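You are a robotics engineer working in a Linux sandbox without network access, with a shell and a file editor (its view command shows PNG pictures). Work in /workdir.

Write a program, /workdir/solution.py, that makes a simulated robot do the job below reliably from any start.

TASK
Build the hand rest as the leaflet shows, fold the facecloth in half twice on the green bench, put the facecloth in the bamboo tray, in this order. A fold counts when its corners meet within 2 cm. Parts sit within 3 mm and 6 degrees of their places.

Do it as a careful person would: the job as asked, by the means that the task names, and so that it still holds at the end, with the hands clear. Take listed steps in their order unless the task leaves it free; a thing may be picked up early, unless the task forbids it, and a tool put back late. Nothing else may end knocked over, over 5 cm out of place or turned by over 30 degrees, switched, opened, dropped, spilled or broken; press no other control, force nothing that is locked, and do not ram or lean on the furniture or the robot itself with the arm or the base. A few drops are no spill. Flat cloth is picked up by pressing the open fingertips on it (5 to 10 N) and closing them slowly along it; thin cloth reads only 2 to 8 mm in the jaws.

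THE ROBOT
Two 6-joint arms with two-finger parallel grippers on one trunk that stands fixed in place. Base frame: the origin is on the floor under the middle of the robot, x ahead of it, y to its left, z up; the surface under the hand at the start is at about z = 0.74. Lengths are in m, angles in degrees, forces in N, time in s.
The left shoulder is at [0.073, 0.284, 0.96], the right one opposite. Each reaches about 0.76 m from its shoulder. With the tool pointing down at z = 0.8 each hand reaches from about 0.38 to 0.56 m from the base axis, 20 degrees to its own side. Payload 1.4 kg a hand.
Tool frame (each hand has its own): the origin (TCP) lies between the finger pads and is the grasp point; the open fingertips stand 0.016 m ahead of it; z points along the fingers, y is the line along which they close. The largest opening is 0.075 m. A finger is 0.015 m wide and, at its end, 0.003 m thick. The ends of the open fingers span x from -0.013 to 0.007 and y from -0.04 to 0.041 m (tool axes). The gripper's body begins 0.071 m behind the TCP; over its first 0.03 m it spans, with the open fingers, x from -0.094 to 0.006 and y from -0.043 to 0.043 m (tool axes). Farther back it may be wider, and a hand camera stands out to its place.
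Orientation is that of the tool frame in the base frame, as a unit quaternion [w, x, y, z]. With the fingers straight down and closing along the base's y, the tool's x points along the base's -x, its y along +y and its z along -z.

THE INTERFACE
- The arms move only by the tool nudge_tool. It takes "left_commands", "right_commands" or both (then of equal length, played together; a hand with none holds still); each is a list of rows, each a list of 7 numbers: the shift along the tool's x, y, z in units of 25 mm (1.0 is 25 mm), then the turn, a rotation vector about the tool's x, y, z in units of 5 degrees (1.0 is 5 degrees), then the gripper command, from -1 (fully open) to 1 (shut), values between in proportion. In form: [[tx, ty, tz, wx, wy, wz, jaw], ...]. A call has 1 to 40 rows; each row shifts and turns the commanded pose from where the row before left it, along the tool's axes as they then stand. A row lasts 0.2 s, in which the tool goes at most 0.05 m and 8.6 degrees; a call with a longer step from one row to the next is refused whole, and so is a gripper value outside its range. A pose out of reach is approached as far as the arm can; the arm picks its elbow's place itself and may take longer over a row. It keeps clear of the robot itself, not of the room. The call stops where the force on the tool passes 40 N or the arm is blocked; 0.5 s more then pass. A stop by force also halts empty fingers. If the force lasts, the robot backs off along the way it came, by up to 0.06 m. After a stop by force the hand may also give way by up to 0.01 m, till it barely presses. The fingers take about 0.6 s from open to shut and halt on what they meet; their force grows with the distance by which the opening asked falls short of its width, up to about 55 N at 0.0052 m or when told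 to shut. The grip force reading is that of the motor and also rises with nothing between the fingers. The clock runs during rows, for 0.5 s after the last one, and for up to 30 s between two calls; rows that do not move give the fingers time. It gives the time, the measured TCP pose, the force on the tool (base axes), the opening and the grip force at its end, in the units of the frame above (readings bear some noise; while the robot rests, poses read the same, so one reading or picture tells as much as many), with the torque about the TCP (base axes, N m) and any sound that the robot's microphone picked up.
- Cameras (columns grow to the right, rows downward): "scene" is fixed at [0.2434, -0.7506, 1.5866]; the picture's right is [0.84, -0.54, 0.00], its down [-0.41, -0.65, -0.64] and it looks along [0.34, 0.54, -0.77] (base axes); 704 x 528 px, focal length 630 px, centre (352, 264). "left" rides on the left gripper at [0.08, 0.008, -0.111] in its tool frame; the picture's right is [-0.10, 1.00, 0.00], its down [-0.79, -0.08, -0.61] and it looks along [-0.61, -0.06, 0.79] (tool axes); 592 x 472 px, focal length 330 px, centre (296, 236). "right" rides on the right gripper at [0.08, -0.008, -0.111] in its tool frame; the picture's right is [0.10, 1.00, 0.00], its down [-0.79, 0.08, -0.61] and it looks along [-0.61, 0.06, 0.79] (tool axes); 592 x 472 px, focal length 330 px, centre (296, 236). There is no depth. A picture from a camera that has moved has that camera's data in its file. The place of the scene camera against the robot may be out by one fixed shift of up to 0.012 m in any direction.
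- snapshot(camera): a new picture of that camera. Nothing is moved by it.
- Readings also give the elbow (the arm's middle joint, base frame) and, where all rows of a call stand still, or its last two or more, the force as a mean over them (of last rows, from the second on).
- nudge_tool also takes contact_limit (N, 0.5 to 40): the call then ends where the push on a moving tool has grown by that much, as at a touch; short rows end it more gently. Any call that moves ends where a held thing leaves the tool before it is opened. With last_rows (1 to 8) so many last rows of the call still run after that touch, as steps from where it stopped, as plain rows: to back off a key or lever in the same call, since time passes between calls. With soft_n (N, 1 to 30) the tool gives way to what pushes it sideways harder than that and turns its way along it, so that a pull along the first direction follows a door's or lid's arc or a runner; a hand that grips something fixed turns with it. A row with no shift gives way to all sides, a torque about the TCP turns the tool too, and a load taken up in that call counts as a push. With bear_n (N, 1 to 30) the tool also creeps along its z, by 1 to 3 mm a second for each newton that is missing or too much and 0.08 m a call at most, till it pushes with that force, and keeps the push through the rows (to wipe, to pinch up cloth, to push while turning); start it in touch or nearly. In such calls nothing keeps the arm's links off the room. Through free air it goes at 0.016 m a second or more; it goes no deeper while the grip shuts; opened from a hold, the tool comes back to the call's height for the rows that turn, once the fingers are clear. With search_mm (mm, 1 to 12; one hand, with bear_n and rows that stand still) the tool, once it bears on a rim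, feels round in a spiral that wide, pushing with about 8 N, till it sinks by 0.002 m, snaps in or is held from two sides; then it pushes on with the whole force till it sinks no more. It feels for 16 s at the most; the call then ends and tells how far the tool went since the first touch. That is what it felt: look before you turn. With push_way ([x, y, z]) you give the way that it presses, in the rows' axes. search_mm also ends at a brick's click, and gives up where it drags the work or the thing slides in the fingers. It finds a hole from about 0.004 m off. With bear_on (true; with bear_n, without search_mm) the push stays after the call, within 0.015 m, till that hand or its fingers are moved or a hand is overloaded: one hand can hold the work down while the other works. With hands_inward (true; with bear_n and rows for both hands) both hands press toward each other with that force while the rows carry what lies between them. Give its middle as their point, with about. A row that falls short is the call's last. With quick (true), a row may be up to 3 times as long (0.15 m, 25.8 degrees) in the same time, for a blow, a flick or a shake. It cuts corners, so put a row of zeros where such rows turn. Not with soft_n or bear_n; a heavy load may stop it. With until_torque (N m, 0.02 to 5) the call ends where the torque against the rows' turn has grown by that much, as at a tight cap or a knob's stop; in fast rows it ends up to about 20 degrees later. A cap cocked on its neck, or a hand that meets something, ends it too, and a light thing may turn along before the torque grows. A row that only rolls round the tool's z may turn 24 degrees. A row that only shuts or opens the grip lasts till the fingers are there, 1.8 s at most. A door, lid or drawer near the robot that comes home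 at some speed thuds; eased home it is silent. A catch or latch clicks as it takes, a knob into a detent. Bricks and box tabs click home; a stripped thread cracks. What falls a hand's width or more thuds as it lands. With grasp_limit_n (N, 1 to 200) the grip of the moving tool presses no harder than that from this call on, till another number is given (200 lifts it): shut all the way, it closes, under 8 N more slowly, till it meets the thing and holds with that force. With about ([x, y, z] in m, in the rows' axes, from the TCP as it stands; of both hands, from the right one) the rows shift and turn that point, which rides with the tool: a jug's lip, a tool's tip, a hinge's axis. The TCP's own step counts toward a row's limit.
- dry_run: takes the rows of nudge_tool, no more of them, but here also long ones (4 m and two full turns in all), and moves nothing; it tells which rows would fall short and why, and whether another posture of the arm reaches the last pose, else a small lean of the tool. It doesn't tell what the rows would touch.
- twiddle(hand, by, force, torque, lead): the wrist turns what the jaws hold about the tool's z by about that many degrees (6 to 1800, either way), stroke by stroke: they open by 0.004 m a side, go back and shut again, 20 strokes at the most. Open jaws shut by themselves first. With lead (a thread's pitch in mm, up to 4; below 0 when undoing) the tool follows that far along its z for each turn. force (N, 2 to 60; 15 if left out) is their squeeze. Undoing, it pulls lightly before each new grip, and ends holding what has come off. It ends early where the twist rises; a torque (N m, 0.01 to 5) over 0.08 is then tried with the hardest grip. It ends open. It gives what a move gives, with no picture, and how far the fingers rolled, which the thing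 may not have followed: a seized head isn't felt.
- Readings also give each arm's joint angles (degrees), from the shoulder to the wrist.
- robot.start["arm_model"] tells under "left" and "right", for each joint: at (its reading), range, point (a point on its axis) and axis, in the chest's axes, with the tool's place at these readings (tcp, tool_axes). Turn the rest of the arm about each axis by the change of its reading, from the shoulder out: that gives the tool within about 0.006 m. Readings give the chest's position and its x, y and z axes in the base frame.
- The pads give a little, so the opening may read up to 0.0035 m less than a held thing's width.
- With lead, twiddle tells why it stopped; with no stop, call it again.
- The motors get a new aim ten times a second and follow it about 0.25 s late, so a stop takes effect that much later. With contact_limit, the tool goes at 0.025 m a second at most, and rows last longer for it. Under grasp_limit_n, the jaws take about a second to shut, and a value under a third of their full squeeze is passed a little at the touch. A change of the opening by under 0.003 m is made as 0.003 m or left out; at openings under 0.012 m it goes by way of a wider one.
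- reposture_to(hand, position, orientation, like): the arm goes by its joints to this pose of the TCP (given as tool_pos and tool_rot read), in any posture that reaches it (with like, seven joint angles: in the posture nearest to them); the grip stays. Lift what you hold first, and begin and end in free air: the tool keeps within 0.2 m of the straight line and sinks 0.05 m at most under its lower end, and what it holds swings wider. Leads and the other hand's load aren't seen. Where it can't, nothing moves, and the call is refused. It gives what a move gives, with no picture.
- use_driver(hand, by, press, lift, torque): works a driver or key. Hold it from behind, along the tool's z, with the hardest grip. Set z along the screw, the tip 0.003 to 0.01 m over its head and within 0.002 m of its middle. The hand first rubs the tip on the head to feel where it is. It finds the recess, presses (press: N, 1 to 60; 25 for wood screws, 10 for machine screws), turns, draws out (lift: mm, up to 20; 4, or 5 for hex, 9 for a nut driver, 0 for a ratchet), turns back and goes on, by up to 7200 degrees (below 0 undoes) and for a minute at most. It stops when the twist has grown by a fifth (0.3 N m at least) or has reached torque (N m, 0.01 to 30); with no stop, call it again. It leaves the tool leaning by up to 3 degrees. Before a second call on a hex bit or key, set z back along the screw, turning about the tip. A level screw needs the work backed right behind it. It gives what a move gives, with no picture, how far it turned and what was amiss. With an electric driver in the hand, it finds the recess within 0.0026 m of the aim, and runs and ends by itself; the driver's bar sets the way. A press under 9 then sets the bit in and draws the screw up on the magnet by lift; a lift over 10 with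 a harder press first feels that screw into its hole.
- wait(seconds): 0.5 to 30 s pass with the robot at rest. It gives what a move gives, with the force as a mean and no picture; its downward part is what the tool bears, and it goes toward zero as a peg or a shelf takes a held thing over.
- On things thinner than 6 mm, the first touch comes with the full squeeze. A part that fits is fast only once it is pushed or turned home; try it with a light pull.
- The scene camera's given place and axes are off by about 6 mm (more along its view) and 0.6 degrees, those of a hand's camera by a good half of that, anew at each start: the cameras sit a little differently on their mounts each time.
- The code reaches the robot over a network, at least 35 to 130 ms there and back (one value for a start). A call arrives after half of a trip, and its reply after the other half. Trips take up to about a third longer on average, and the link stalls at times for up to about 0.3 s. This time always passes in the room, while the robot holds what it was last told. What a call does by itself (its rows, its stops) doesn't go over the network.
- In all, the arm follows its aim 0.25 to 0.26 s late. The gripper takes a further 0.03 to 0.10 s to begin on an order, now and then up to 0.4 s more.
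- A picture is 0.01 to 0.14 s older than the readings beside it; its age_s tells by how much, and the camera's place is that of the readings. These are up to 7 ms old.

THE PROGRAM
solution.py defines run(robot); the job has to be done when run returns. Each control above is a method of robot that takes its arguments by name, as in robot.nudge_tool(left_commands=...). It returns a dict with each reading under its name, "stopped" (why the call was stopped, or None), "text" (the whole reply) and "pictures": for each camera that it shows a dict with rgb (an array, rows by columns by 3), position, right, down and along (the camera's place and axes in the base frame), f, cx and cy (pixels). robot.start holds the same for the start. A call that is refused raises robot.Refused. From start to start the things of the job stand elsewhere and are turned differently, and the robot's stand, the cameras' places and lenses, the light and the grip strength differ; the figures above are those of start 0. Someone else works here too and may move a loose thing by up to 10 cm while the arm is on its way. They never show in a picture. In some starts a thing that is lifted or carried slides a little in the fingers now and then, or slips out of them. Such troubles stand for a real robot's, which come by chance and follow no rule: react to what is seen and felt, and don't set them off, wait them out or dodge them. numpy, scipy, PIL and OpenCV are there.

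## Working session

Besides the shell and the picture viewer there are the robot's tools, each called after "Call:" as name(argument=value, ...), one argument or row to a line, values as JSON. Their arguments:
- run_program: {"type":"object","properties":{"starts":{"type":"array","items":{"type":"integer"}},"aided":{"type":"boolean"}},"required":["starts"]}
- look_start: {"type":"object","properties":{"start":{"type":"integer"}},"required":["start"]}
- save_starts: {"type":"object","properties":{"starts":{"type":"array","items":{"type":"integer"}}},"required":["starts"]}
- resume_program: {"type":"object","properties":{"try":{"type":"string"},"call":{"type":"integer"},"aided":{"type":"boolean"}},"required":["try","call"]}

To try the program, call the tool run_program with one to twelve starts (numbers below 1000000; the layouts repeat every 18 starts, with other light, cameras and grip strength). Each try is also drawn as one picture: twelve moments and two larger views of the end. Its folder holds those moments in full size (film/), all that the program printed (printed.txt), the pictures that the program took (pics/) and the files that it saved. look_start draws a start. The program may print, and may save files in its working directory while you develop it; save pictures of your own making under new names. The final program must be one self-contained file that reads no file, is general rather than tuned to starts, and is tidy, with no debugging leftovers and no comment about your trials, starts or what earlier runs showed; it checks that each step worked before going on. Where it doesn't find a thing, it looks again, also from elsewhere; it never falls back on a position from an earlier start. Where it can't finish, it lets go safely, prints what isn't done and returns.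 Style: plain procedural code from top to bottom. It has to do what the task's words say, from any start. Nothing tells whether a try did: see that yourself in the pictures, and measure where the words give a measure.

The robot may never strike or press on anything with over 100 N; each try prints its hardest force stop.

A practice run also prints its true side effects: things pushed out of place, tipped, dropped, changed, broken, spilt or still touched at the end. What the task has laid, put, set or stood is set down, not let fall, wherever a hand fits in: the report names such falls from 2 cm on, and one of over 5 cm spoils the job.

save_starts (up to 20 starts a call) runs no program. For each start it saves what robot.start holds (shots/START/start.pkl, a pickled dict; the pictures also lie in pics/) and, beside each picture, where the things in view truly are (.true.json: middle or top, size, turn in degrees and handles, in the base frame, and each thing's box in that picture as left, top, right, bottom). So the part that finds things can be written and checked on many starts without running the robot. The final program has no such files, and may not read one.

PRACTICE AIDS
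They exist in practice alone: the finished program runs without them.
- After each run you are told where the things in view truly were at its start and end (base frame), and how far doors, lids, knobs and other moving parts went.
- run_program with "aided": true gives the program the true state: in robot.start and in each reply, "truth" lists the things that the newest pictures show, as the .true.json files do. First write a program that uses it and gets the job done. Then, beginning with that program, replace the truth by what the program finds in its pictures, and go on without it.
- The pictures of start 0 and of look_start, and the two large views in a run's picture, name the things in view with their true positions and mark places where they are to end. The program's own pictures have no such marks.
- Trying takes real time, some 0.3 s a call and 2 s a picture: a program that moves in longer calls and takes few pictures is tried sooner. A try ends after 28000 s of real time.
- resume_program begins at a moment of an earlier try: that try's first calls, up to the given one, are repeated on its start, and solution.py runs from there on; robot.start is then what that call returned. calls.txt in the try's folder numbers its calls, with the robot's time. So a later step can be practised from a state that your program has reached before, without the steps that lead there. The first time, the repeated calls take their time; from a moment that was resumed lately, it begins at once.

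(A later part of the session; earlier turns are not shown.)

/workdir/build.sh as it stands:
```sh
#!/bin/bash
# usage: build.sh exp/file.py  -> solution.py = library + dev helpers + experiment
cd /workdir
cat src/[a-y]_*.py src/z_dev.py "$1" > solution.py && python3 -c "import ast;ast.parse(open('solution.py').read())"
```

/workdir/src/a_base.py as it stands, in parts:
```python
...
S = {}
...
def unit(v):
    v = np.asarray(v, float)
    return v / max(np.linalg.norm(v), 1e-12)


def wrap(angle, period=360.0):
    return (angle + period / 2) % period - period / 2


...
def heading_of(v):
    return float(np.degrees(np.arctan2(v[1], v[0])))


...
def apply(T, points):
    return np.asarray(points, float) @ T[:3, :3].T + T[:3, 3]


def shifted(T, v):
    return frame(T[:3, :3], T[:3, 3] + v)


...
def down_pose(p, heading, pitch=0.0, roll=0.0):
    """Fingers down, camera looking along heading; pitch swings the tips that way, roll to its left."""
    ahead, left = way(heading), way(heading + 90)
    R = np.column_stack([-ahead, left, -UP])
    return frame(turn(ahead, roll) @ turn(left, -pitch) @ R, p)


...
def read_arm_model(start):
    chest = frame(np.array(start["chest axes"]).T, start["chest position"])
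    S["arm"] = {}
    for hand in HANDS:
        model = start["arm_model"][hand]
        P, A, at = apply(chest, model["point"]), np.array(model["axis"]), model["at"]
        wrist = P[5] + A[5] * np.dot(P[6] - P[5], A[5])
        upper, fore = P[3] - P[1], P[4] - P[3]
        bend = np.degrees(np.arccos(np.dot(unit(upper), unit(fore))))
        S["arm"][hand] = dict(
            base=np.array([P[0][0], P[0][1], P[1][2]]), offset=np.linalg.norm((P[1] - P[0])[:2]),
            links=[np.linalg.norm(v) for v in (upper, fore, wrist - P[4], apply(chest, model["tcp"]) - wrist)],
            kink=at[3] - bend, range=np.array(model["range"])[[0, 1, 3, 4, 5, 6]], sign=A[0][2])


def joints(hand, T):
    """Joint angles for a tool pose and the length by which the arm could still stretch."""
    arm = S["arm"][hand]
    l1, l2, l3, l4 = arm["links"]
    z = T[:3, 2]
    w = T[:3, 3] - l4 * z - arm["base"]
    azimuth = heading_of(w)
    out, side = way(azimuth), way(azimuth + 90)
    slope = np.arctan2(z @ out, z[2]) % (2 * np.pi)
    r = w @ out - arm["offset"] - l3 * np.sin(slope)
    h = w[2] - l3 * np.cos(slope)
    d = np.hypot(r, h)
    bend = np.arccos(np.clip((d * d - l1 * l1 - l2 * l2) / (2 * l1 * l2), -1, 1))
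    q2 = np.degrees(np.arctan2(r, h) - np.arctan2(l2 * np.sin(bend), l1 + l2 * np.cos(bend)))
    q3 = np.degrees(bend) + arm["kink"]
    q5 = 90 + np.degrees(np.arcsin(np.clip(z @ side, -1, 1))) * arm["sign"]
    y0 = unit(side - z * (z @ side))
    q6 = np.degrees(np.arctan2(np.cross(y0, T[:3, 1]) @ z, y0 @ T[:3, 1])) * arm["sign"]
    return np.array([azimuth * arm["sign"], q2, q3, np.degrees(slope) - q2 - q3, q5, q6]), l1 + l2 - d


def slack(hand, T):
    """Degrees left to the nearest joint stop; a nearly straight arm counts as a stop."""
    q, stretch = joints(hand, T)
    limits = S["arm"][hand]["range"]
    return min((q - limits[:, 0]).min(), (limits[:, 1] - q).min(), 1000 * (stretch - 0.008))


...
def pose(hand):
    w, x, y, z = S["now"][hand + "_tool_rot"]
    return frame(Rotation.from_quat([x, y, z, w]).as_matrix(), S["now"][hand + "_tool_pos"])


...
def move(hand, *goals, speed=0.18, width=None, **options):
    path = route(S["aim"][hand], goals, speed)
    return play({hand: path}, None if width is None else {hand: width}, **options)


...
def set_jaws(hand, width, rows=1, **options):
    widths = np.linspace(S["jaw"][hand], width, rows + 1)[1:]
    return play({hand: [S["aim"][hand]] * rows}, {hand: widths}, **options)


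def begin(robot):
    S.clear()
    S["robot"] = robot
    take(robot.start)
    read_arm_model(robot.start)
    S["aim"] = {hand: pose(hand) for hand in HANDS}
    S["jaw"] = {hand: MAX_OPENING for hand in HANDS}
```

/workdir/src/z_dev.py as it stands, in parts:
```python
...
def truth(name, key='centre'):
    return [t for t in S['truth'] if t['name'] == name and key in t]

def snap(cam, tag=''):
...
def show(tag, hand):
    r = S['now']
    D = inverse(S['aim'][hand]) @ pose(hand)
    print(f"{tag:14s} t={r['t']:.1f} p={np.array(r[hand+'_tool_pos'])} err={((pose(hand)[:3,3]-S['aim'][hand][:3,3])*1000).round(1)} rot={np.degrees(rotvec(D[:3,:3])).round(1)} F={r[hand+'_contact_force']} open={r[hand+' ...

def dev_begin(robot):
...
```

Call:
run_program(
  starts=[0,4,7,13],
  aided=true,
)

```text
start 0: the program ran to its end; ended at 32 s after 19 calls; force stops 0; side effects: none; picture: runs/003_start0/film.png
truly, at the start (base frame, m): walnut bridge middle [0.447, -0.419, 0.756], turned 155.0 degrees; brass leg middle [0.553, -0.314, 0.782], turned -26.0 degrees; brass leg middle [0.473, -0.275, 0.782], turned -26.0 degrees; wrist cushion middle [0.532, -0.375, 0.759], turned 152.0 degrees; wrist cushion middle [0.429, -0.325, 0.759], turned 156.0 degrees; facecloth middle [0.479, 0.193, 0.755], its own corners [[0.428, 0.248, 0.743], [0.363, 0.136, 0.752], [0.596, 0.139, 0.743], [0.561, 0.338, 0.746]], 48% lying open; green bench top [0.578, -0.053, 0.74], turned -90.0 degrees; bamboo tray top [0.471, -0.369, 0.747], turned 154.0 degrees; bamboo tray middle [0.458, -0.396, 0.751], turned 154.0 degrees
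truly, at the end (base frame, m): walnut bridge middle [0.447, -0.419, 0.756], turned 155.0 degrees; brass leg middle [0.553, -0.314, 0.782], turned -26.0 degrees; brass leg middle [0.473, -0.275, 0.782], turned -26.0 degrees; wrist cushion middle [0.532, -0.375, 0.759], turned 152.0 degrees; wrist cushion middle [0.429, -0.325, 0.759], turned 156.0 degrees; facecloth middle [0.479, 0.193, 0.755], its own corners [[0.428, 0.248, 0.743], [0.363, 0.136, 0.752], [0.596, 0.139, 0.743], [0.561, 0.338, 0.746]], 48% lying open; green bench top [0.578, -0.053, 0.74], turned -90.0 degrees; bamboo tray top [0.471, -0.369, 0.747], turned 154.0 degrees; bamboo tray middle [0.458, -0.396, 0.751], turned 154.0 degrees
(array([56.3303, 25.0862, 71.9063, 82.7853, 90.2862, 56.2162]), np.float64(0.06495258184583325)) [51.2, 31.8, 0.0, 63.1, 84.9, 89.7, 51.1]
(array([ -5.234 , -13.2756, 119.8301,  73.1248,  90.2605,  -5.577 ]), np.float64(0.20561677293732805)) [-4.3, -3.4, 0.0, 112.7, 70.4, 89.8, -4.7]
slack -13.176861839709673
slack -4.462047055408959
slack 22.79907407413566
look           t=2.2 p=[ 0.4381 -0.3912  0.9012] err=[-0.5  0.1  1.2] rot=[ 0.1 -0.2 -0.5] F=[-4.0, 0.6, -0.6] open=0.075 ff=0.0 stop=None
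[-13.5306  27.0741  87.6366  65.0478  89.9141  -0.4326] [-13.5, 37.6, 0.0, 72.3, 69.8, 90.1, -0.3]
slack 20.402686713054322
look           t=5.2 p=[ 0.4578 -0.3964  0.8975] err=[-0.2 -0.4 -2.5] rot=[-0.2  0.3  0.4] F=[1.3, -0.5, 0.2] open=0.075 ff=0.0 stop=None
[-13.5819  32.4234  80.3221  67.5987  89.8872 -59.5877] [-8.6, 38.5, 0.0, 71.9, 70.0, 90.1, -54.6]
slack 33.675959854066704
look           t=10.5 p=[ 0.4589 -0.3942  0.8975] err=[ 0.9  1.8 -2.5] rot=[ 0.5  0.4 -0.3] F=[3.0, -2.2, 1.3] open=0.075 ff=0.0 stop=None
[-15.5268  24.7994  92.5441  54.7968  95.3257  58.0271] [-20.6, 30.9, 0.0, 84.7, 57.0, 84.0, 52.8]
slack 47.64887520960238
look           t=13.8 p=[ 0.3994 -0.3821  0.8692] err=[-0.3 -0.2 -0.8] rot=[0.1 0.4 0.5] F=[2.9, -1.0, -0.3] open=0.075 ff=0.0 stop=None
[-13.5683   5.5833 127.0543  27.7669  89.9216   0.5239] [-13.6, 13.4, 0.0, 115.3, 31.7, 90.1, 0.4]
slack -18.758455693126905
slack -7.475260765113347
slack 19.977231649454552
look           t=18.6 p=[0.4575 0.1977 0.9009] err=[-2.1 -0.2  0.9] rot=[-0.1 -0.1 -0.1] F=[-5.3, 1.5, -0.3] open=0.075 ff=0.1 stop=None
[14.4852 32.1708 79.9409 67.7893 89.8716  0.2351] [14.5, 43.5, 0.0, 62.7, 73.7, 90.2, 0.3]
slack 16.994658847525585
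look           t=21.8 p=[0.477  0.1903 0.897 ] err=[-2.  -2.7 -3. ] rot=[-0.5  0.3  0.5] F=[-5.0, 0.8, -1.6] open=0.075 ff=0.1 stop=None
[14.736  38.0606 71.3754 71.1371 90.0046 59.914 ] [9.9, 44.6, 0.0, 61.6, 74.4, 90.0, 55.1]
slack 31.26169749788278
look           t=27.1 p=[0.4785 0.1939 0.8978] err=[-0.5  0.9 -2.2] rot=[ 0.5  0.3 -0.3] F=[2.1, -0.1, 0.1] open=0.075 ff=0.1 stop=None
[ 16.3487  29.5691  85.3864  57.1186  84.6617 -58.0371] [21.2, 35.9, 0.0, 76.7, 59.9, 96.0, -53.1]
slack 53.133258235291294
look           t=30.3 p=[0.4205 0.2061 0.8681] err=[-0.4 -1.7 -1.9] rot=[-0.1  0.4  0.6] F=[3.5, -1.1, -0.5] open=0.075 ff=0.1 stop=None
[ 14.7302  10.5045 121.6009  28.3117  89.7146  -0.2471] [14.8, 18.2, 0.0, 109.2, 32.9, 90.3, -0.2]
wall 41.335941791534424 32.4

start 4: the program ran to its end; ended at 32 s after 19 calls; force stops 0; side effects: none; picture: runs/003_start4/film.png
truly, at the start (base frame, m): walnut bridge middle [0.353, -0.201, 0.756], turned 8.0 degrees; brass leg middle [0.321, -0.347, 0.782], turned -173.0 degrees; brass leg middle [0.41, -0.336, 0.782], turned -173.0 degrees; wrist cushion middle [0.306, -0.285, 0.759], turned 5.0 degrees; wrist cushion middle [0.419, -0.271, 0.759], turned 9.0 degrees; facecloth middle [0.444, 0.223, 0.755], its own corners [[0.404, 0.282, 0.743], [0.324, 0.183, 0.752], [0.549, 0.159, 0.743], [0.55, 0.353, 0.746]], 48% lying open; green bench top [0.527, 0.047, 0.74], turned -90.0 degrees; bamboo tray top [0.36, -0.257, 0.747], turned 7.0 degrees; bamboo tray middle [0.356, -0.226, 0.751], turned 7.0 degrees
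truly, at the end (base frame, m): walnut bridge middle [0.353, -0.201, 0.756], turned 8.0 degrees; brass leg middle [0.321, -0.347, 0.782], turned -173.0 degrees; brass leg middle [0.41, -0.336, 0.782], turned -173.0 degrees; wrist cushion middle [0.306, -0.285, 0.759], turned 5.0 degrees; wrist cushion middle [0.419, -0.271, 0.759], turned 9.0 degrees; facecloth middle [0.444, 0.223, 0.755], its own corners [[0.404, 0.282, 0.743], [0.324, 0.183, 0.752], [0.549, 0.159, 0.743], [0.55, 0.353, 0.746]], 48% lying open; green bench top [0.527, 0.047, 0.74], turned -90.0 degrees; bamboo tray top [0.36, -0.257, 0.747], turned 7.0 degrees; bamboo tray middle [0.356, -0.226, 0.751], turned 7.0 degrees
(array([51.6778, 15.0621, 83.0411, 81.77  , 90.3932, 51.449 ]), np.float64(0.09146311197665985)) [46.3, 21.8, 0.0, 75.4, 82.7, 89.6, 46.1]
(array([ 13.2894,  -2.4376, 101.1175,  81.0379,  89.6982,  13.174 ]), np.float64(0.1428151822472455)) [11.3, 6.9, 0.0, 92.7, 80.1, 90.2, 11.3]
slack -2.724537806462294
slack -0.19791509365994386
slack 29.493296933509612
look           t=1.6 p=[ 0.337  -0.2317  0.9003] err=[ 0.4 -0.8  0.3] rot=[-0.1 -0.2  0.5] F=[0.2, 0.1, 0.8] open=0.075 ff=0.0 stop=None
[ 13.8006   5.1702 116.2723  58.316   90.0857   0.2472] [13.7, 14.7, 0.0, 106.2, 58.8, 89.9, 0.2]
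slack 28.893439925111295
look           t=4.9 p=[ 0.3565 -0.2257  0.8984] err=[ 0.5  0.3 -1.6] rot=[ 0.  -0.   0.5] F=[1.1, -0.1, 0.8] open=0.075 ff=0.0 stop=None
[ 14.0692   9.797  111.4364  58.7667  90.     -59.4184] [20.7, 15.3, 0.0, 106.1, 58.7, 90.0, -52.8]
slack 38.94738432643413
look           t=10.3 p=[ 0.3556 -0.2263  0.8994] err=[-0.4 -0.3 -0.6] rot=[0.3 0.3 0. ] F=[0.4, 0.5, -0.1] open=0.075 ff=0.0 stop=None
[ 10.8829   2.411  120.2137  49.3436  95.527   57.2455] [4.1, 8.8, 0.0, 114.5, 49.4, 83.5, 50.4]
slack 26.61593603293403
look           t=13.6 p=[ 0.2974 -0.2412  0.8697] err=[-0.4 -0.6 -0.3] rot=[-0.   0.6  0.9] F=[1.2, 0.4, -0.3] open=0.075 ff=0.0 stop=None
[ 13.8588 -18.8172 147.9633  31.4554  90.0764   0.7035] [13.8, -8.9, 0.0, 138.5, 31.0, 89.9, 0.6]
slack -10.274515923774857
slack -2.8880556595008784
slack 24.538680911769802
look           t=18.3 p=[0.4222 0.2265 0.9001] err=[-2.2 -0.4  0.1] rot=[-0.1  0.4 -0.1] F=[-1.8, 0.6, 0.1] open=0.075 ff=0.1 stop=None
[11.5077 23.4923 93.0764 63.7852 89.9212  0.2578] [11.5, 33.5, 0.0, 79.3, 67.5, 90.1, 0.2]
slack 22.500219560431603
look           t=21.6 p=[0.4439 0.2227 0.8986] err=[-0.1 -0.3 -1.4] rot=[-0.4  0.2  0.2] F=[3.7, -0.9, 0.5] open=0.075 ff=0.1 stop=None
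[11.3785 28.4431 86.1568 65.813  90.0137 59.7921] [6.1, 34.0, 0.0, 78.9, 67.4, 90.0, 54.6]
slack 35.15343350949061
look           t=27.0 p=[0.4437 0.2249 0.8985] err=[-0.3  1.9 -1.5] rot=[ 0.3  0.2 -0.3] F=[0.6, -0.4, -0.2] open=0.075 ff=0.0 stop=None
[ 13.4258  20.5108  98.3906  52.9517  84.6491 -58.0041] [18.8, 26.6, 0.0, 91.1, 54.7, 96.1, -52.6]
slack 43.70317487008998
look           t=30.3 p=[0.386  0.2339 0.8692] err=[ 0.8 -0.9 -0.8] rot=[-0.1  0.2  0.5] F=[1.3, -1.1, 0.4] open=0.075 ff=0.2 stop=None
[ 11.5816   2.0205 130.9316  27.2815  89.7686  -0.2272] [11.6, 10.0, 0.0, 119.5, 30.8, 90.2, -0.1]
wall 40.6453423500061 32.2

start 7: the program ran to its end; ended at 32 s after 19 calls; force stops 0; side effects: none; picture: runs/003_start7/film.png
truly, at the start (base frame, m): walnut bridge middle [0.403, -0.263, 0.756], turned -132.0 degrees; brass leg middle [0.334, -0.13, 0.782], turned 47.0 degrees; brass leg middle [0.273, -0.196, 0.782], turned 47.0 degrees; wrist cushion middle [0.386, -0.169, 0.759], turned -135.0 degrees; wrist cushion middle [0.308, -0.252, 0.759], turned -131.0 degrees; facecloth middle [0.491, 0.147, 0.755], its own corners [[0.393, 0.202, 0.743], [0.39, 0.068, 0.754], [0.618, 0.127, 0.743], [0.521, 0.304, 0.745]], 50% lying open; green bench top [0.528, -0.053, 0.74], turned -90.0 degrees; bamboo tray top [0.362, -0.225, 0.747], turned -133.0 degrees; bamboo tray middle [0.384, -0.246, 0.751], turned -133.0 degrees; hand rest leaflet middle [0.725, -0.24, 0.873], turned -88.0 degrees
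truly, at the end (base frame, m): walnut bridge middle [0.403, -0.263, 0.756], turned -132.0 degrees; brass leg middle [0.334, -0.13, 0.782], turned 47.0 degrees; brass leg middle [0.273, -0.196, 0.782], turned 47.0 degrees; wrist cushion middle [0.386, -0.169, 0.759], turned -135.0 degrees; wrist cushion middle [0.308, -0.252, 0.759], turned -131.0 degrees; facecloth middle [0.491, 0.147, 0.755], its own corners [[0.393, 0.202, 0.743], [0.39, 0.068, 0.754], [0.618, 0.127, 0.743], [0.521, 0.304, 0.745]], 50% lying open; green bench top [0.528, -0.053, 0.74], turned -90.0 degrees; bamboo tray top [0.362, -0.225, 0.747], turned -133.0 degrees; bamboo tray middle [0.384, -0.246, 0.751], turned -133.0 degrees; hand rest leaflet middle [0.725, -0.24, 0.873], turned -88.0 degrees
(array([50.4507, 12.0533, 94.5437, 72.8738, 90.4388, 50.2236]), np.float64(0.12300232409324441)) [45.0, 18.7, 0.0, 87.3, 73.4, 89.5, 44.8]
(array([12.2583,  5.5875, 94.5774, 80.9402, 89.7711, 12.2605]), np.float64(0.12310212187832842)) [10.6, 15.0, 0.0, 84.8, 81.2, 90.2, 10.7]
slack -3.9706872222795795
slack -0.2461571748051199
slack 28.719752891951586
look           t=1.6 p=[ 0.3627 -0.2493  0.9027] err=[-1.6 -0.   2.7] rot=[ 0.1 -0.1  0.2] F=[0.1, -0.3, 0.0] open=0.075 ff=0.1 stop=None
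[  9.5587   9.6805 110.5104  59.7048  89.876    0.2692] [9.5, 19.2, 0.0, 99.7, 60.9, 90.1, 0.2]
slack 27.744954738713886
look           t=4.9 p=[ 0.3829 -0.2479  0.8983] err=[-1.1 -1.9 -1.7] rot=[-0.3  0.1  0.5] F=[-2.7, -0.4, -0.5] open=0.075 ff=0.0 stop=None
[  9.0903  14.5282 105.5963  60.1805  90.1089 -59.8149] [15.3, 20.0, 0.0, 99.8, 60.5, 89.9, -53.6]
slack 38.491275222154755
look           t=10.2 p=[ 0.3835 -0.2462  0.8992] err=[-0.5 -0.2 -0.8] rot=[ 0.3  0.4 -0.4] F=[0.2, 0.4, -0.6] open=0.075 ff=0.0 stop=None
[  6.4739   7.438  114.7082  49.9247  95.6291  56.9606] [0.3, 13.7, 0.0, 108.6, 50.4, 83.6, 50.8]
slack 30.799814571845047
look           t=13.6 p=[ 0.3242 -0.2571  0.8699] err=[-0.6 -1.3 -0.1] rot=[-0.1  0.3  0.5] F=[1.7, 0.6, 0.3] open=0.075 ff=0.0 stop=None
[  9.0189 -13.0346 144.0392  29.3285  90.2832   0.101 ] [9.1, -3.9, 0.0, 134.1, 30.0, 89.7, 0.1]
slack -32.98609883970343
slack -12.749128248003132
slack 16.106939397929466
look           t=17.9 p=[0.4744 0.1494 0.902 ] err=[ 2.2 -4.3  2. ] rot=[ 0.  -0.5 -0.3] F=[-7.0, 2.4, -2.1] open=0.075 ff=0.1 stop=None
[19.97   39.3155 68.0923 72.1207 90.0303  0.7441] [19.9, 53.3, 0.0, 44.8, 81.4, 90.0, 0.7]
slack 12.19469828196182
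look           t=21.3 p=[0.4893 0.1471 0.8962] err=[-1.7  0.1 -3.8] rot=[-0.6  0.4  0.3] F=[-0.6, 0.5, -0.4] open=0.075 ff=0.1 stop=None
[19.6086 45.0279 59.6862 76.0197 90.013  59.7413] [15.1, 52.8, 0.0, 47.1, 80.7, 90.0, 55.2]
slack 27.971172852160663
look           t=26.6 p=[0.4899 0.148  0.897 ] err=[-1.1  1.  -3. ] rot=[ 0.3  0.5 -0.3] F=[4.7, -1.5, 0.7] open=0.075 ff=0.0 stop=None
[ 21.5456  35.1771  76.7258  60.1295  84.521  -58.0057] [26.1, 42.1, 0.0, 66.7, 63.7, 96.1, -53.5]
slack 58.54505851401217
look           t=29.9 p=[0.4342 0.1664 0.8677] err=[-0.3 -0.7 -2.3] rot=[0.  0.8 0.4] F=[1.4, 0.1, 0.4] open=0.075 ff=0.0 stop=None
[ 19.6561  15.7338 114.8456  30.2643  90.0067  -0.3183] [19.7, 23.6, 0.0, 101.8, 35.5, 89.9, -0.4]
wall 41.459874391555786 32.2

start 13: the program ran to its end; ended at 32 s after 19 calls; force stops 0; side effects: none; picture: runs/003_start13/film.png
truly, at the start (base frame, m): walnut bridge middle [0.37, -0.413, 0.756], turned -75.0 degrees; brass leg middle [0.221, -0.399, 0.782], turned 104.0 degrees; brass leg middle [0.242, -0.486, 0.782], turned 104.0 degrees; wrist cushion middle [0.281, -0.377, 0.759], turned -78.0 degrees; wrist cushion middle [0.308, -0.487, 0.759], turned -74.0 degrees; facecloth middle [0.428, 0.211, 0.756], its own corners [[0.361, 0.252, 0.743], [0.33, 0.128, 0.755], [0.55, 0.196, 0.743], [0.456, 0.372, 0.746]], 48% lying open; green bench top [0.528, -0.003, 0.74], turned -90.0 degrees; bamboo tray top [0.315, -0.427, 0.747], turned -76.0 degrees; bamboo tray middle [0.345, -0.42, 0.751], turned -76.0 degrees; hand rest leaflet middle [0.699, -0.156, 0.873], turned -106.0 degrees
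truly, at the end (base frame, m): walnut bridge middle [0.37, -0.413, 0.756], turned -75.0 degrees; brass leg middle [0.221, -0.399, 0.782], turned 104.0 degrees; brass leg middle [0.242, -0.486, 0.782], turned 104.0 degrees; wrist cushion middle [0.281, -0.377, 0.759], turned -78.0 degrees; wrist cushion middle [0.308, -0.487, 0.759], turned -74.0 degrees; facecloth middle [0.428, 0.211, 0.756], its own corners [[0.361, 0.252, 0.743], [0.33, 0.128, 0.755], [0.55, 0.196, 0.743], [0.456, 0.372, 0.746]], 48% lying open; green bench top [0.528, -0.003, 0.74], turned -90.0 degrees; bamboo tray top [0.315, -0.427, 0.747], turned -76.0 degrees; bamboo tray middle [0.345, -0.42, 0.751], turned -76.0 degrees; hand rest leaflet middle [0.699, -0.156, 0.873], turned -106.0 degrees
(array([54.5687, 20.9467, 83.0656, 75.4685, 89.6665, 54.4526]), np.float64(0.09143347361828436)) [49.4, 27.5, 0.0, 74.9, 77.1, 90.3, 49.3]
(array([ -6.129 ,  -6.8954, 114.7025,  70.7883,  89.8107,  -6.5897]), np.float64(0.1875130861262197)) [-5.1, 2.7, 0.0, 106.5, 69.3, 90.2, -5.6]
slack -2.8903994730323745
slack -0.1537499811881986
slack 29.40658798585062
look           t=1.8 p=[ 0.3238 -0.4113  0.9007] err=[-2.8  0.9  0.7] rot=[ 0.2  0.2 -0.6] F=[-1.8, 1.2, -1.2] open=0.0751 ff=0.0 stop=None
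[-22.7755   5.7642 115.5312  58.906   89.8415  -0.515 ] [-22.7, 15.3, 0.0, 105.5, 59.4, 90.2, -0.4]
slack 28.739368129572668
look           t=5.0 p=[ 0.3454 -0.4212  0.899 ] err=[ 0.4 -1.2 -1. ] rot=[-0.1  0.1  0.6] F=[1.1, -0.2, 0.6] open=0.0751 ff=0.0 stop=None
[-23.0109  10.824  110.0757  59.2621  90.0104 -59.627 ] [-16.5, 16.2, 0.0, 104.6, 59.3, 90.0, -53.1]
slack 38.918331947316844
look           t=10.2 p=[ 0.3448 -0.4185  0.8995] err=[-0.2  1.5 -0.5] rot=[ 0.2  0.2 -0.3] F=[3.4, -1.4, -0.3] open=0.0751 ff=0.2 stop=None
[-25.6314   3.1551 119.4233  49.311   95.4644  57.2688] [-32.4, 9.5, 0.0, 113.6, 49.4, 83.6, 50.6]
slack 27.31308584604136
look           t=13.4 p=[ 0.289  -0.3967  0.87  ] err=[-0.7  0.   0. ] rot=[-0.1  0.3  0.5] F=[0.3, -1.2, 1.2] open=0.0751 ff=0.0 stop=None
[-23.0248 -18.0348 147.5097  30.8325  90.1983   0.3138] [-23.1, -8.2, 0.0, 137.9, 30.6, 89.8, 0.3]
slack -8.489276092862326
slack -1.9485051851801813
slack 25.703510000836246
look           t=18.3 p=[0.4062 0.2153 0.9023] err=[-2.4 -0.4  2.3] rot=[-0.2  0.1  0.1] F=[-3.6, 1.0, -0.9] open=0.0751 ff=0.0 stop=None
[13.8343 20.3811 96.9584 62.8022 89.7865  0.1672] [13.8, 30.3, 0.0, 83.9, 66.0, 90.2, 0.1]
slack 23.901891149934272
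look           t=21.3 p=[0.4273 0.2089 0.8983] err=[-0.7 -2.1 -1.7] rot=[-0.4  0.3  0.3] F=[1.8, -0.3, -0.2] open=0.0751 ff=0.0 stop=None
[13.8722 25.6464 90.4175 64.4402 90.0924 60.0283] [8.5, 31.2, 0.0, 83.4, 65.9, 90.0, 54.7]
slack 36.138151445034026
look           t=26.6 p=[0.4277 0.2132 0.8987] err=[-0.3  2.2 -1.3] rot=[ 0.3  0.4 -0.2] F=[3.3, -2.3, 0.2] open=0.0751 ff=0.0 stop=None
[ 15.7768  17.8422 101.9962  52.1257  84.4786 -57.96  ] [21.3, 23.9, 0.0, 95.1, 53.6, 96.2, -52.4]
slack 40.84213052484114
look           t=29.9 p=[0.3693 0.2237 0.8694] err=[-0.4 -1.4 -0.6] rot=[-0.1  0.4  0.6] F=[2.1, -0.1, 0.2] open=0.0751 ff=0.1 stop=None
[ 13.9949  -0.8883 133.7884  27.5315  89.7111  -0.1607] [13.9, 7.2, 0.0, 122.8, 30.4, 90.2, -0.2]
wall 41.59751224517822 31.9
```

```bash
cd /workdir; ls runs; cat runs/*_start4/printed.txt | cut -c1-200; tail -qn1 runs/*/printed.txt
```

```text
002_start0
003_start0
003_start13
003_start4
003_start7
(array([51.6778, 15.0621, 83.0411, 81.77  , 90.3932, 51.449 ]), np.float64(0.09146311197665985)) [46.3, 21.8, 0.0, 75.4, 82.7, 89.6, 46.1]
(array([ 13.2894,  -2.4376, 101.1175,  81.0379,  89.6982,  13.174 ]), np.float64(0.1428151822472455)) [11.3, 6.9, 0.0, 92.7, 80.1, 90.2, 11.3]
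slack -2.724537806462294
slack -0.19791509365994386
slack 29.493296933509612
look           t=1.6 p=[ 0.337  -0.2317  0.9003] err=[ 0.4 -0.8  0.3] rot=[-0.1 -0.2  0.5] F=[0.2, 0.1, 0.8] open=0.075 ff=0.0 stop=None
[ 13.8006   5.1702 116.2723  58.316   90.0857   0.2472] [13.7, 14.7, 0.0, 106.2, 58.8, 89.9, 0.2]
slack 28.893439925111295
look           t=4.9 p=[ 0.3565 -0.2257  0.8984] err=[ 0.5  0.3 -1.6] rot=[ 0.  -0.   0.5] F=[1.1, -0.1, 0.8] open=0.075 ff=0.0 stop=None
[ 14.0692   9.797  111.4364  58.7667  90.     -59.4184] [20.7, 15.3, 0.0, 106.1, 58.7, 90.0, -52.8]
slack 38.94738432643413
look           t=10.3 p=[ 0.3556 -0.2263  0.8994] err=[-0.4 -0.3 -0.6] rot=[0.3 0.3 0. ] F=[0.4, 0.5, -0.1] open=0.075 ff=0.0 stop=None
[ 10.8829   2.411  120.2137  49.3436  95.527   57.2455] [4.1, 8.8, 0.0, 114.5, 49.4, 83.5, 50.4]
slack 26.61593603293403
look           t=13.6 p=[ 0.2974 -0.2412  0.8697] err=[-0.4 -0.6 -0.3] rot=[-0.   0.6  0.9] F=[1.2, 0.4, -0.3] open=0.075 ff=0.0 stop=None
[ 13.8588 -18.8172 147.9633  31.4554  90.0764   0.7035] [13.8, -8.9, 0.0, 138.5, 31.0, 89.9, 0.6]
slack -10.274515923774857
slack -2.8880556595008784
slack 24.538680911769802
look           t=18.3 p=[0.4222 0.2265 0.9001] err=[-2.2 -0.4  0.1] rot=[-0.1  0.4 -0.1] F=[-1.8, 0.6, 0.1] open=0.075 ff=0.1 stop=None
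[11.5077 23.4923 93.0764 63.7852 89.9212  0.2578] [11.5, 33.5, 0.0, 79.3, 67.5, 90.1, 0.2]
slack 22.500219560431603
look           t=21.6 p=[0.4439 0.2227 0.8986] err=[-0.1 -0.3 -1.4] rot=[-0.4  0.2  0.2] F=[3.7, -0.9, 0.5] open=0.075 ff=0.1 stop=None
[11.3785 28.4431 86.1568 65.813  90.0137 59.7921] [6.1, 34.0, 0.0, 78.9, 67.4, 90.0, 54.6]
slack 35.15343350949061
look           t=27.0 p=[0.4437 0.2249 0.8985] err=[-0.3  1.9 -1.5] rot=[ 0.3  0.2 -0.3] F=[0.6, -0.4, -0.2] open=0.075 ff=0.0 stop=None
[ 13.4258  20.5108  98.3906  52.9517  84.6491 -58.0041] [18.8, 26.6, 0.0, 91.1, 54.7, 96.1, -52.6]
slack 43.70317487008998
look           t=30.3 p=[0.386  0.2339 0.8692] err=[ 0.8 -0.9 -0.8] rot=[-0.1  0.2  0.5] F=[1.3, -1.1, 0.4] open=0.075 ff=0.2 stop=None
[ 11.5816   2.0205 130.9316  27.2815  89.7686  -0.2272] [11.6, 10.0, 0.0, 119.5, 30.8, 90.2, -0.1]
wall 40.6453423500061 32.2
chest axes: [[1.0, 0.0, 0.0], [0.0, 1.0, 0.0], [0.0, 0.0, 1.0]]
wall 41.335941791534424 32.4
wall 41.59751224517822 31.9
wall 40.6453423500061 32.2
wall 41.459874391555786 32.2
```

```bash
cd /workdir; python3 - <<'EOF'
s=open('src/a_base.py').read()
s=s.replace('''            links=[np.linalg.norm(v) for v in (upper, fore, wrist - P[4], apply(chest, model["tcp"]) - wrist)],
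''','''            links=[np.linalg.norm(v) for v in (upper, fore, wrist - P[4])],
            wrist=np.array(model["tool_axes"]) @ (wrist - apply(chest, model["tcp"])),
''')
s=s.replace("l1, l2, l3, l4 = arm","l1, l2, l3 = arm").replace('w = T[:3, 3] - l4 * z - arm["base"]','w = apply(T, arm["wrist"]) - arm["base"]').replace("q5 = 90 + np","q5 = 90 - np")
open('src/a_base.py','w').write(s)
EOF
cat > dev.py <<'EOF'
import glob, pickle, json, sys, os
src=''.join(open(f).read() for f in sorted(glob.glob('/workdir/src/[a-y]_*.py')))
exec(compile(src,'lib','exec'))
np.set_printoptions(precision=4, suppress=True, linewidth=200)
def load(f): return pickle.load(open(f,'rb'))
def start(s): return load(f'/workdir/shots/{s}/start.pkl')
class _R: pass
_r=_R(); _r.start=start(0); begin(_r)
def sheet(ims, path, cols=3, scale=1.0, labels=None):
    h=max(i.shape[0] for i in ims); w=max(i.shape[1] for i in ims)
    rows=(len(ims)+cols-1)//cols
    M=np.zeros((rows*h,cols*w,3),np.uint8)
    for k,i in enumerate(ims):
        if i.ndim==2: i=np.dstack([i]*3)
        M[(k//cols)*h:(k//cols)*h+i.shape[0],(k%cols)*w:(k%cols)*w+i.shape[1]]=i
        if labels: cv2.putText(M,str(labels[k]),((k%cols)*w+4,(k//cols)*h+int(14/scale)),cv2.FONT_HERSHEY_SIMPLEX,0.45/scale,(255,255,0),max(1,int(1/scale)))
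    if scale!=1: M=cv2.resize(M,None,fx=scale,fy=scale,interpolation=cv2.INTER_AREA if scale<1 else cv2.INTER_CUBIC)
    cv2.imwrite(path,M[...,::-1])
EOF
python3 - <<'EOF'
exec(open('/workdir/dev.py').read())
print(S['arm'])
for f in sorted(glob.glob('runs/003_start0/snap*pkl'))[:8]:
    r=load(f); S['now']=r['now']; h=r['cam']
    print(joints(h,pose(h))[0].round(1), r['now'][h+'_joint angles'])
fs=sorted(glob.glob('runs/003_start4/snap*pkl'))
sheet([load(f)['pic']['rgb'] for f in [fs[0],fs[1],fs[2],fs[3],fs[4],fs[6]]],'pics/a.png')
EOF
```

```text
{'left': {'base': array([0.0599, 0.3   , 0.96  ]), 'offset': np.float64(0.01999024922149798), 'links': [np.float64(0.2639930550107619), np.float64(0.25225566383958953), np.float64(0.07405085910175732)], 'wrist': array([-0.044 ,  0.0001, -0.1663]), 'kink': np.float64(13.78680051194356), 'range': array([[-148.,  173.],
       [ -88.,  118.],
       [   2.,  175.],
       [ -88.,   88.],
       [   2.,  178.],
       [-118.,  118.]]), 'sign': np.float64(-1.0)}, 'right': {'base': array([ 0.0601, -0.3   ,  0.96  ]), 'offset': np.float64(0.01995645418709446), 'links': [np.float64(0.26397003625349), np.float64(0.2522756827147223), np.float64(0.07400211191295178)], 'wrist': array([-0.044 ,  0.    , -0.1663]), 'kink': np.float64(13.775616857648984), 'range': array([[-148.,  173.],
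       [ -88.,  118.],
       [   2.,  175.],
       [ -88.,   88.],
       [   2.,  178.],
       [-118.,  118.]]), 'sign': np.float64(1.0)}}
[-13.5  37.6  72.4  69.7  90.1  -0.4] [-13.5, 37.6, 0.0, 72.3, 69.8, 90.1, -0.3]
[ -8.6  38.4  72.   69.9  90.1 -54.6] [-8.6, 38.5, 0.0, 71.9, 70.0, 90.1, -54.6]
[-20.6  30.9  84.7  57.   84.   52.9] [-20.6, 30.9, 0.0, 84.7, 57.0, 84.0, 52.8]
[-13.6  13.4 115.3  31.7  90.1   0.5] [-13.6, 13.4, 0.0, 115.3, 31.7, 90.1, 0.4]
[14.5 43.6 62.4 73.9 90.1  0.2] [14.5, 43.5, 0.0, 62.7, 73.7, 90.2, 0.3]
[ 9.9 44.6 61.7 74.3 90.  55.1] [9.9, 44.6, 0.0, 61.6, 74.4, 90.0, 55.1]
[ 21.2  36.   76.6  59.9  96.  -53.2] [21.2, 35.9, 0.0, 76.7, 59.9, 96.0, -53.1]
[ 14.7  18.2 109.3  32.9  90.3  -0.2] [14.8, 18.2, 0.0, 109.2, 32.9, 90.3, -0.2]
```

View /workdir/pics/a.png

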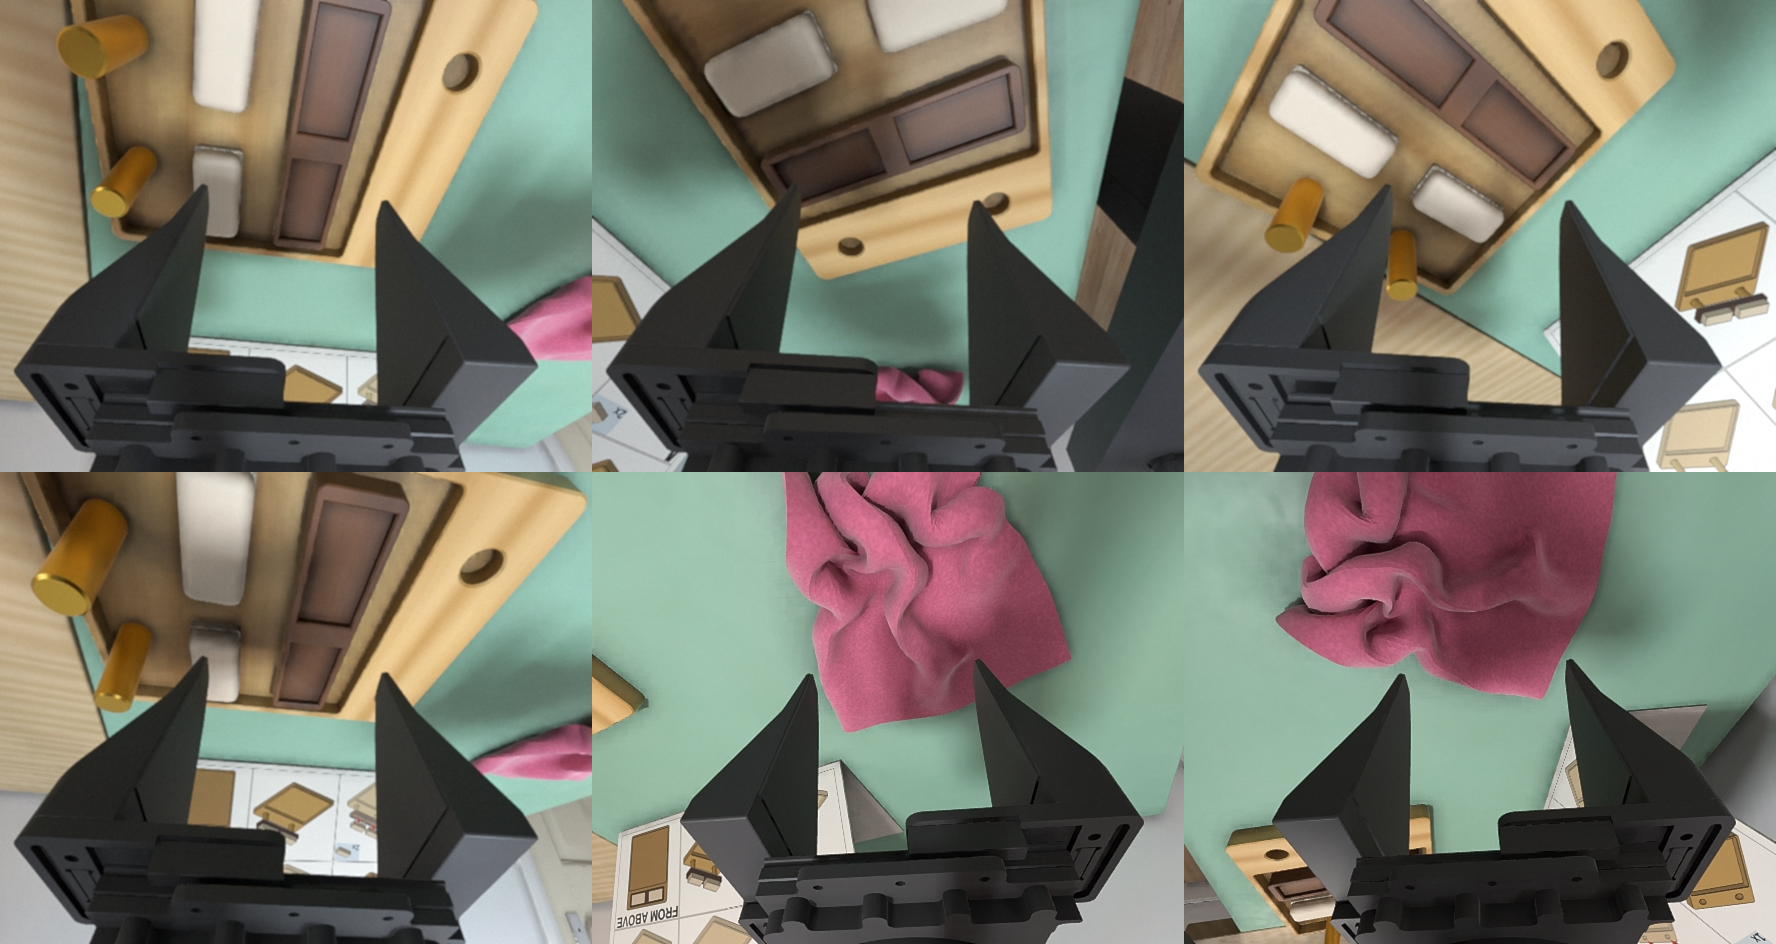

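```bash
cd /workdir; cat > exp/e2.py <<'EOF'

def cloth():
    t = truth('facecloth')
    return t[0] if t else None
def cshow(tag):
    snap('scene', tag); c = cloth()
    if c: print(tag, {k: v for k, v in c.items() if k not in ('name', 'box')})

def run(robot):
    dev_begin(robot)
    t0 = time.time()
    c = cloth(); C = np.array(c['own_corners']); mid = np.array(c['centre'])
    h = 'left'
    inward = unit((unit(C[2] - C[3]) + unit(C[0] - C[3])) * [1, 1, 0])
    p = C[3] + 0.03 * inward
    az = heading_of(p - S['arm'][h]['base'])
    hd = az + wrap(heading_of(inward) + 90 - az, 180)
    T = down_pose([p[0], p[1], 0.772], hd)
    print(slack(h, T))
    move(h, shifted(T, [0, 0, 0.08]), width=0.04); snap(h, 'above')
    move(h, T, speed=0.08); show('low', h)
    set_jaws(h, 0.04, 8, bear_n=7); show('bear', h); snap(h, 'bear')
    set_jaws(h, 0.0, 10, bear_n=7); show('closed', h); snap(h, 'closed')
    move(h, shifted(S['aim'][h], [0, 0, 0.05]), speed=0.08); show('lift', h); snap(h, 'lift'); cshow('lift')
    move(h, down_pose([0.40, 0.25, 0.95], 0, 20), speed=0.12); show('lift', h); cshow('lift2')
    move(h, down_pose([0.42, 0.25, 1.12], 0, 50), speed=0.12); show('lift', h); cshow('hang')
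    move(h, down_pose([0.55, 0.1, 1.02], 0, 50), down_pose([0.40, 0.36, 0.78], 0, 0), speed=0.12); show('lay', h); cshow('lay')
    set_jaws(h, 0.04, 2)
    move(h, down_pose([0.25, 0.36, 0.98], 0, 0)); cshow('end'); snap(h, 'end')
    print('wall', time.time() - t0, S['now']['t'])
EOF
./build.sh exp/e2.py
```

```text
(no output)
```

Call:
run_program(
  starts=[14],
  aided=true,
)

```text
start 14: the program ran to its end; ended at 30 s after 20 calls; force stops 0; side effects: none; picture: runs/004_start14/film.png
truly, at the start (base frame, m): walnut bridge middle [0.494, -0.232, 0.756], turned 175.0 degrees; brass leg middle [0.559, -0.098, 0.782], turned -6.0 degrees; brass leg middle [0.47, -0.088, 0.782], turned -6.0 degrees; wrist cushion middle [0.559, -0.162, 0.759], turned 172.0 degrees; wrist cushion middle [0.446, -0.15, 0.759], turned 176.0 degrees; facecloth middle [0.527, 0.176, 0.755], its own corners [[0.461, 0.195, 0.743], [0.442, 0.087, 0.752], [0.649, 0.195, 0.743], [0.519, 0.343, 0.745]], 48% lying open; green bench top [0.628, -0.003, 0.74], turned -90.0 degrees; bamboo tray top [0.5, -0.177, 0.747], turned 174.0 degrees; bamboo tray middle [0.497, -0.207, 0.751], turned 174.0 degrees
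truly, at the end (base frame, m): walnut bridge middle [0.494, -0.232, 0.756], turned 175.0 degrees; brass leg middle [0.559, -0.098, 0.782], turned -6.0 degrees; brass leg middle [0.47, -0.088, 0.782], turned -6.0 degrees; wrist cushion middle [0.559, -0.162, 0.759], turned 172.0 degrees; wrist cushion middle [0.446, -0.15, 0.759], turned 176.0 degrees; facecloth middle [0.489, 0.243, 0.756], its own corners [[0.479, 0.251, 0.747], [0.527, 0.232, 0.743], [0.481, 0.181, 0.763], [0.395, 0.383, 0.743]], 34% lying open; green bench top [0.628, -0.003, 0.74], turned -90.0 degrees; bamboo tray top [0.5, -0.177, 0.747], turned 174.0 degrees; bamboo tray middle [0.497, -0.207, 0.751], turned 174.0 degrees
17.392113821842642
low            t=4.9 p=[0.5255 0.3137 0.7775] err=[1.3 0.2 5.5] rot=[ 0.  -0.3 -0. ] F=[0.4, 0.0, 0.2] open=0.04 ff=0.2 stop=None
bear           t=7.1 p=[0.5255 0.3141 0.7589] err=[0. 0. 0.] rot=[0. 0. 0.] F=[-0.2, -0.2, 3.8] open=0.04 ff=0.0 stop=None
closed         t=12.0 p=[0.5276 0.3113 0.7576] err=[0. 0. 0.] rot=[0. 0. 0.] F=[1.2, -0.5, 6.8] open=0.0043 ff=41.2 stop=None
lift           t=13.9 p=[0.524  0.3106 0.7766] err=[ -3.6  -0.7 -31. ] rot=[-0.2  1.1  0.1] F=[-0.3, 0.6, 0.3] open=0.0042 ff=41.2 stop=None
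lift {'centre': [0.526, 0.178, 0.756], 'corners': [[0.429, 0.195, 0.75], [0.447, 0.085, 0.769], [0.674, 0.169, 0.743], [0.568, 0.318, 0.757]], 'top_z': 0.797, 'own_corners': [[0.461, 0.195, 0.743], [0.442, 0.087, 0.752], [0.649, 0.195, 0.743], [0.523, 0.319, 0.749]], 'lies_open': 0.47}
lift           t=16.9 p=[0.3999 0.2506 0.9256] err=[ -0.1   0.6 -24.4] rot=[-0.9  1.5 -0.3] F=[3.2, -0.5, 0.1] open=0.0042 ff=40.9 stop=None
lift2 {'centre': [0.472, 0.185, 0.786], 'corners': [[0.38, 0.255, 0.911], [0.378, 0.136, 0.743], [0.574, 0.149, 0.743], [0.615, 0.269, 0.743]], 'top_z': 0.923, 'own_corners': [[0.387, 0.171, 0.743], [0.448, 0.09, 0.766], [0.615, 0.269, 0.743], [0.409, 0.262, 0.896]], 'lies_open': 0.42}
lift           t=19.6 p=[0.42   0.2481 1.0915] err=[  0.   -1.9 -28.5] rot=[-0.8  2.2 -0. ] F=[2.1, 0.9, 1.4] open=0.004 ff=40.5 stop=None
hang {'centre': [0.454, 0.251, 0.894], 'corners': [[0.38, 0.295, 0.856], [0.439, 0.169, 0.776], [0.552, 0.205, 0.743], [0.495, 0.331, 0.817]], 'top_z': 1.098, 'own_corners': [[0.386, 0.304, 0.821], [0.552, 0.205, 0.743], [0.387, 0.296, 0.86], [0.442, 0.259, 1.064]], 'lies_open': 0.23}
lay            t=25.9 p=[0.4023 0.3592 0.7625] err=[  2.3  -0.8 -17.5] rot=[-0.6 -0.6 -0.3] F=[1.2, -0.4, 1.3] open=0.004 ff=40.0 stop=None
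lay {'centre': [0.489, 0.245, 0.757], 'corners': [[0.382, 0.356, 0.758], [0.46, 0.132, 0.743], [0.589, 0.252, 0.753], [0.449, 0.354, 0.743]], 'top_z': 0.786, 'own_corners': [[0.479, 0.252, 0.747], [0.527, 0.232, 0.743], [0.48, 0.182, 0.765], [0.408, 0.367, 0.742]], 'lies_open': 0.33}
end {'centre': [0.489, 0.243, 0.756], 'corners': [[0.38, 0.349, 0.744], [0.46, 0.132, 0.743], [0.589, 0.252, 0.752], [0.412, 0.377, 0.743]], 'top_z': 0.785, 'own_corners': [[0.479, 0.251, 0.747], [0.527, 0.232, 0.743], [0.481, 0.181, 0.763], [0.395, 0.383, 0.743]], 'lies_open': 0.34}
wall 91.44936180114746 29.8
```

```bash
cd /workdir; cat > snaps.py <<'EOF'
exec(open('/workdir/dev.py').read())
# usage: snaps.py rundir-glob pattern cols scale [from to]
d=sorted(glob.glob('/workdir/runs/'+sys.argv[1]))[-1]
fs=sorted(glob.glob(d+'/snap_'+(sys.argv[2] if len(sys.argv)>2 else '*')+'.pkl'))
if len(sys.argv)>5: fs=[f for f in fs if int(sys.argv[5])<=int(os.path.basename(f)[5:8])<=int(sys.argv[6])]
print(d,len(fs))
sheet([load(f)['pic']['rgb'] for f in fs],'/workdir/pics/a.png',cols=int(sys.argv[3]) if len(sys.argv)>3 else 4,scale=float(sys.argv[4]) if len(sys.argv)>4 else 0.6,labels=[os.path.basename(f)[5:-4] for f in fs])
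EOF
python3 snaps.py '*_start14' '*' 4 0.65
```

```text
/workdir/runs/004_start14 10
```

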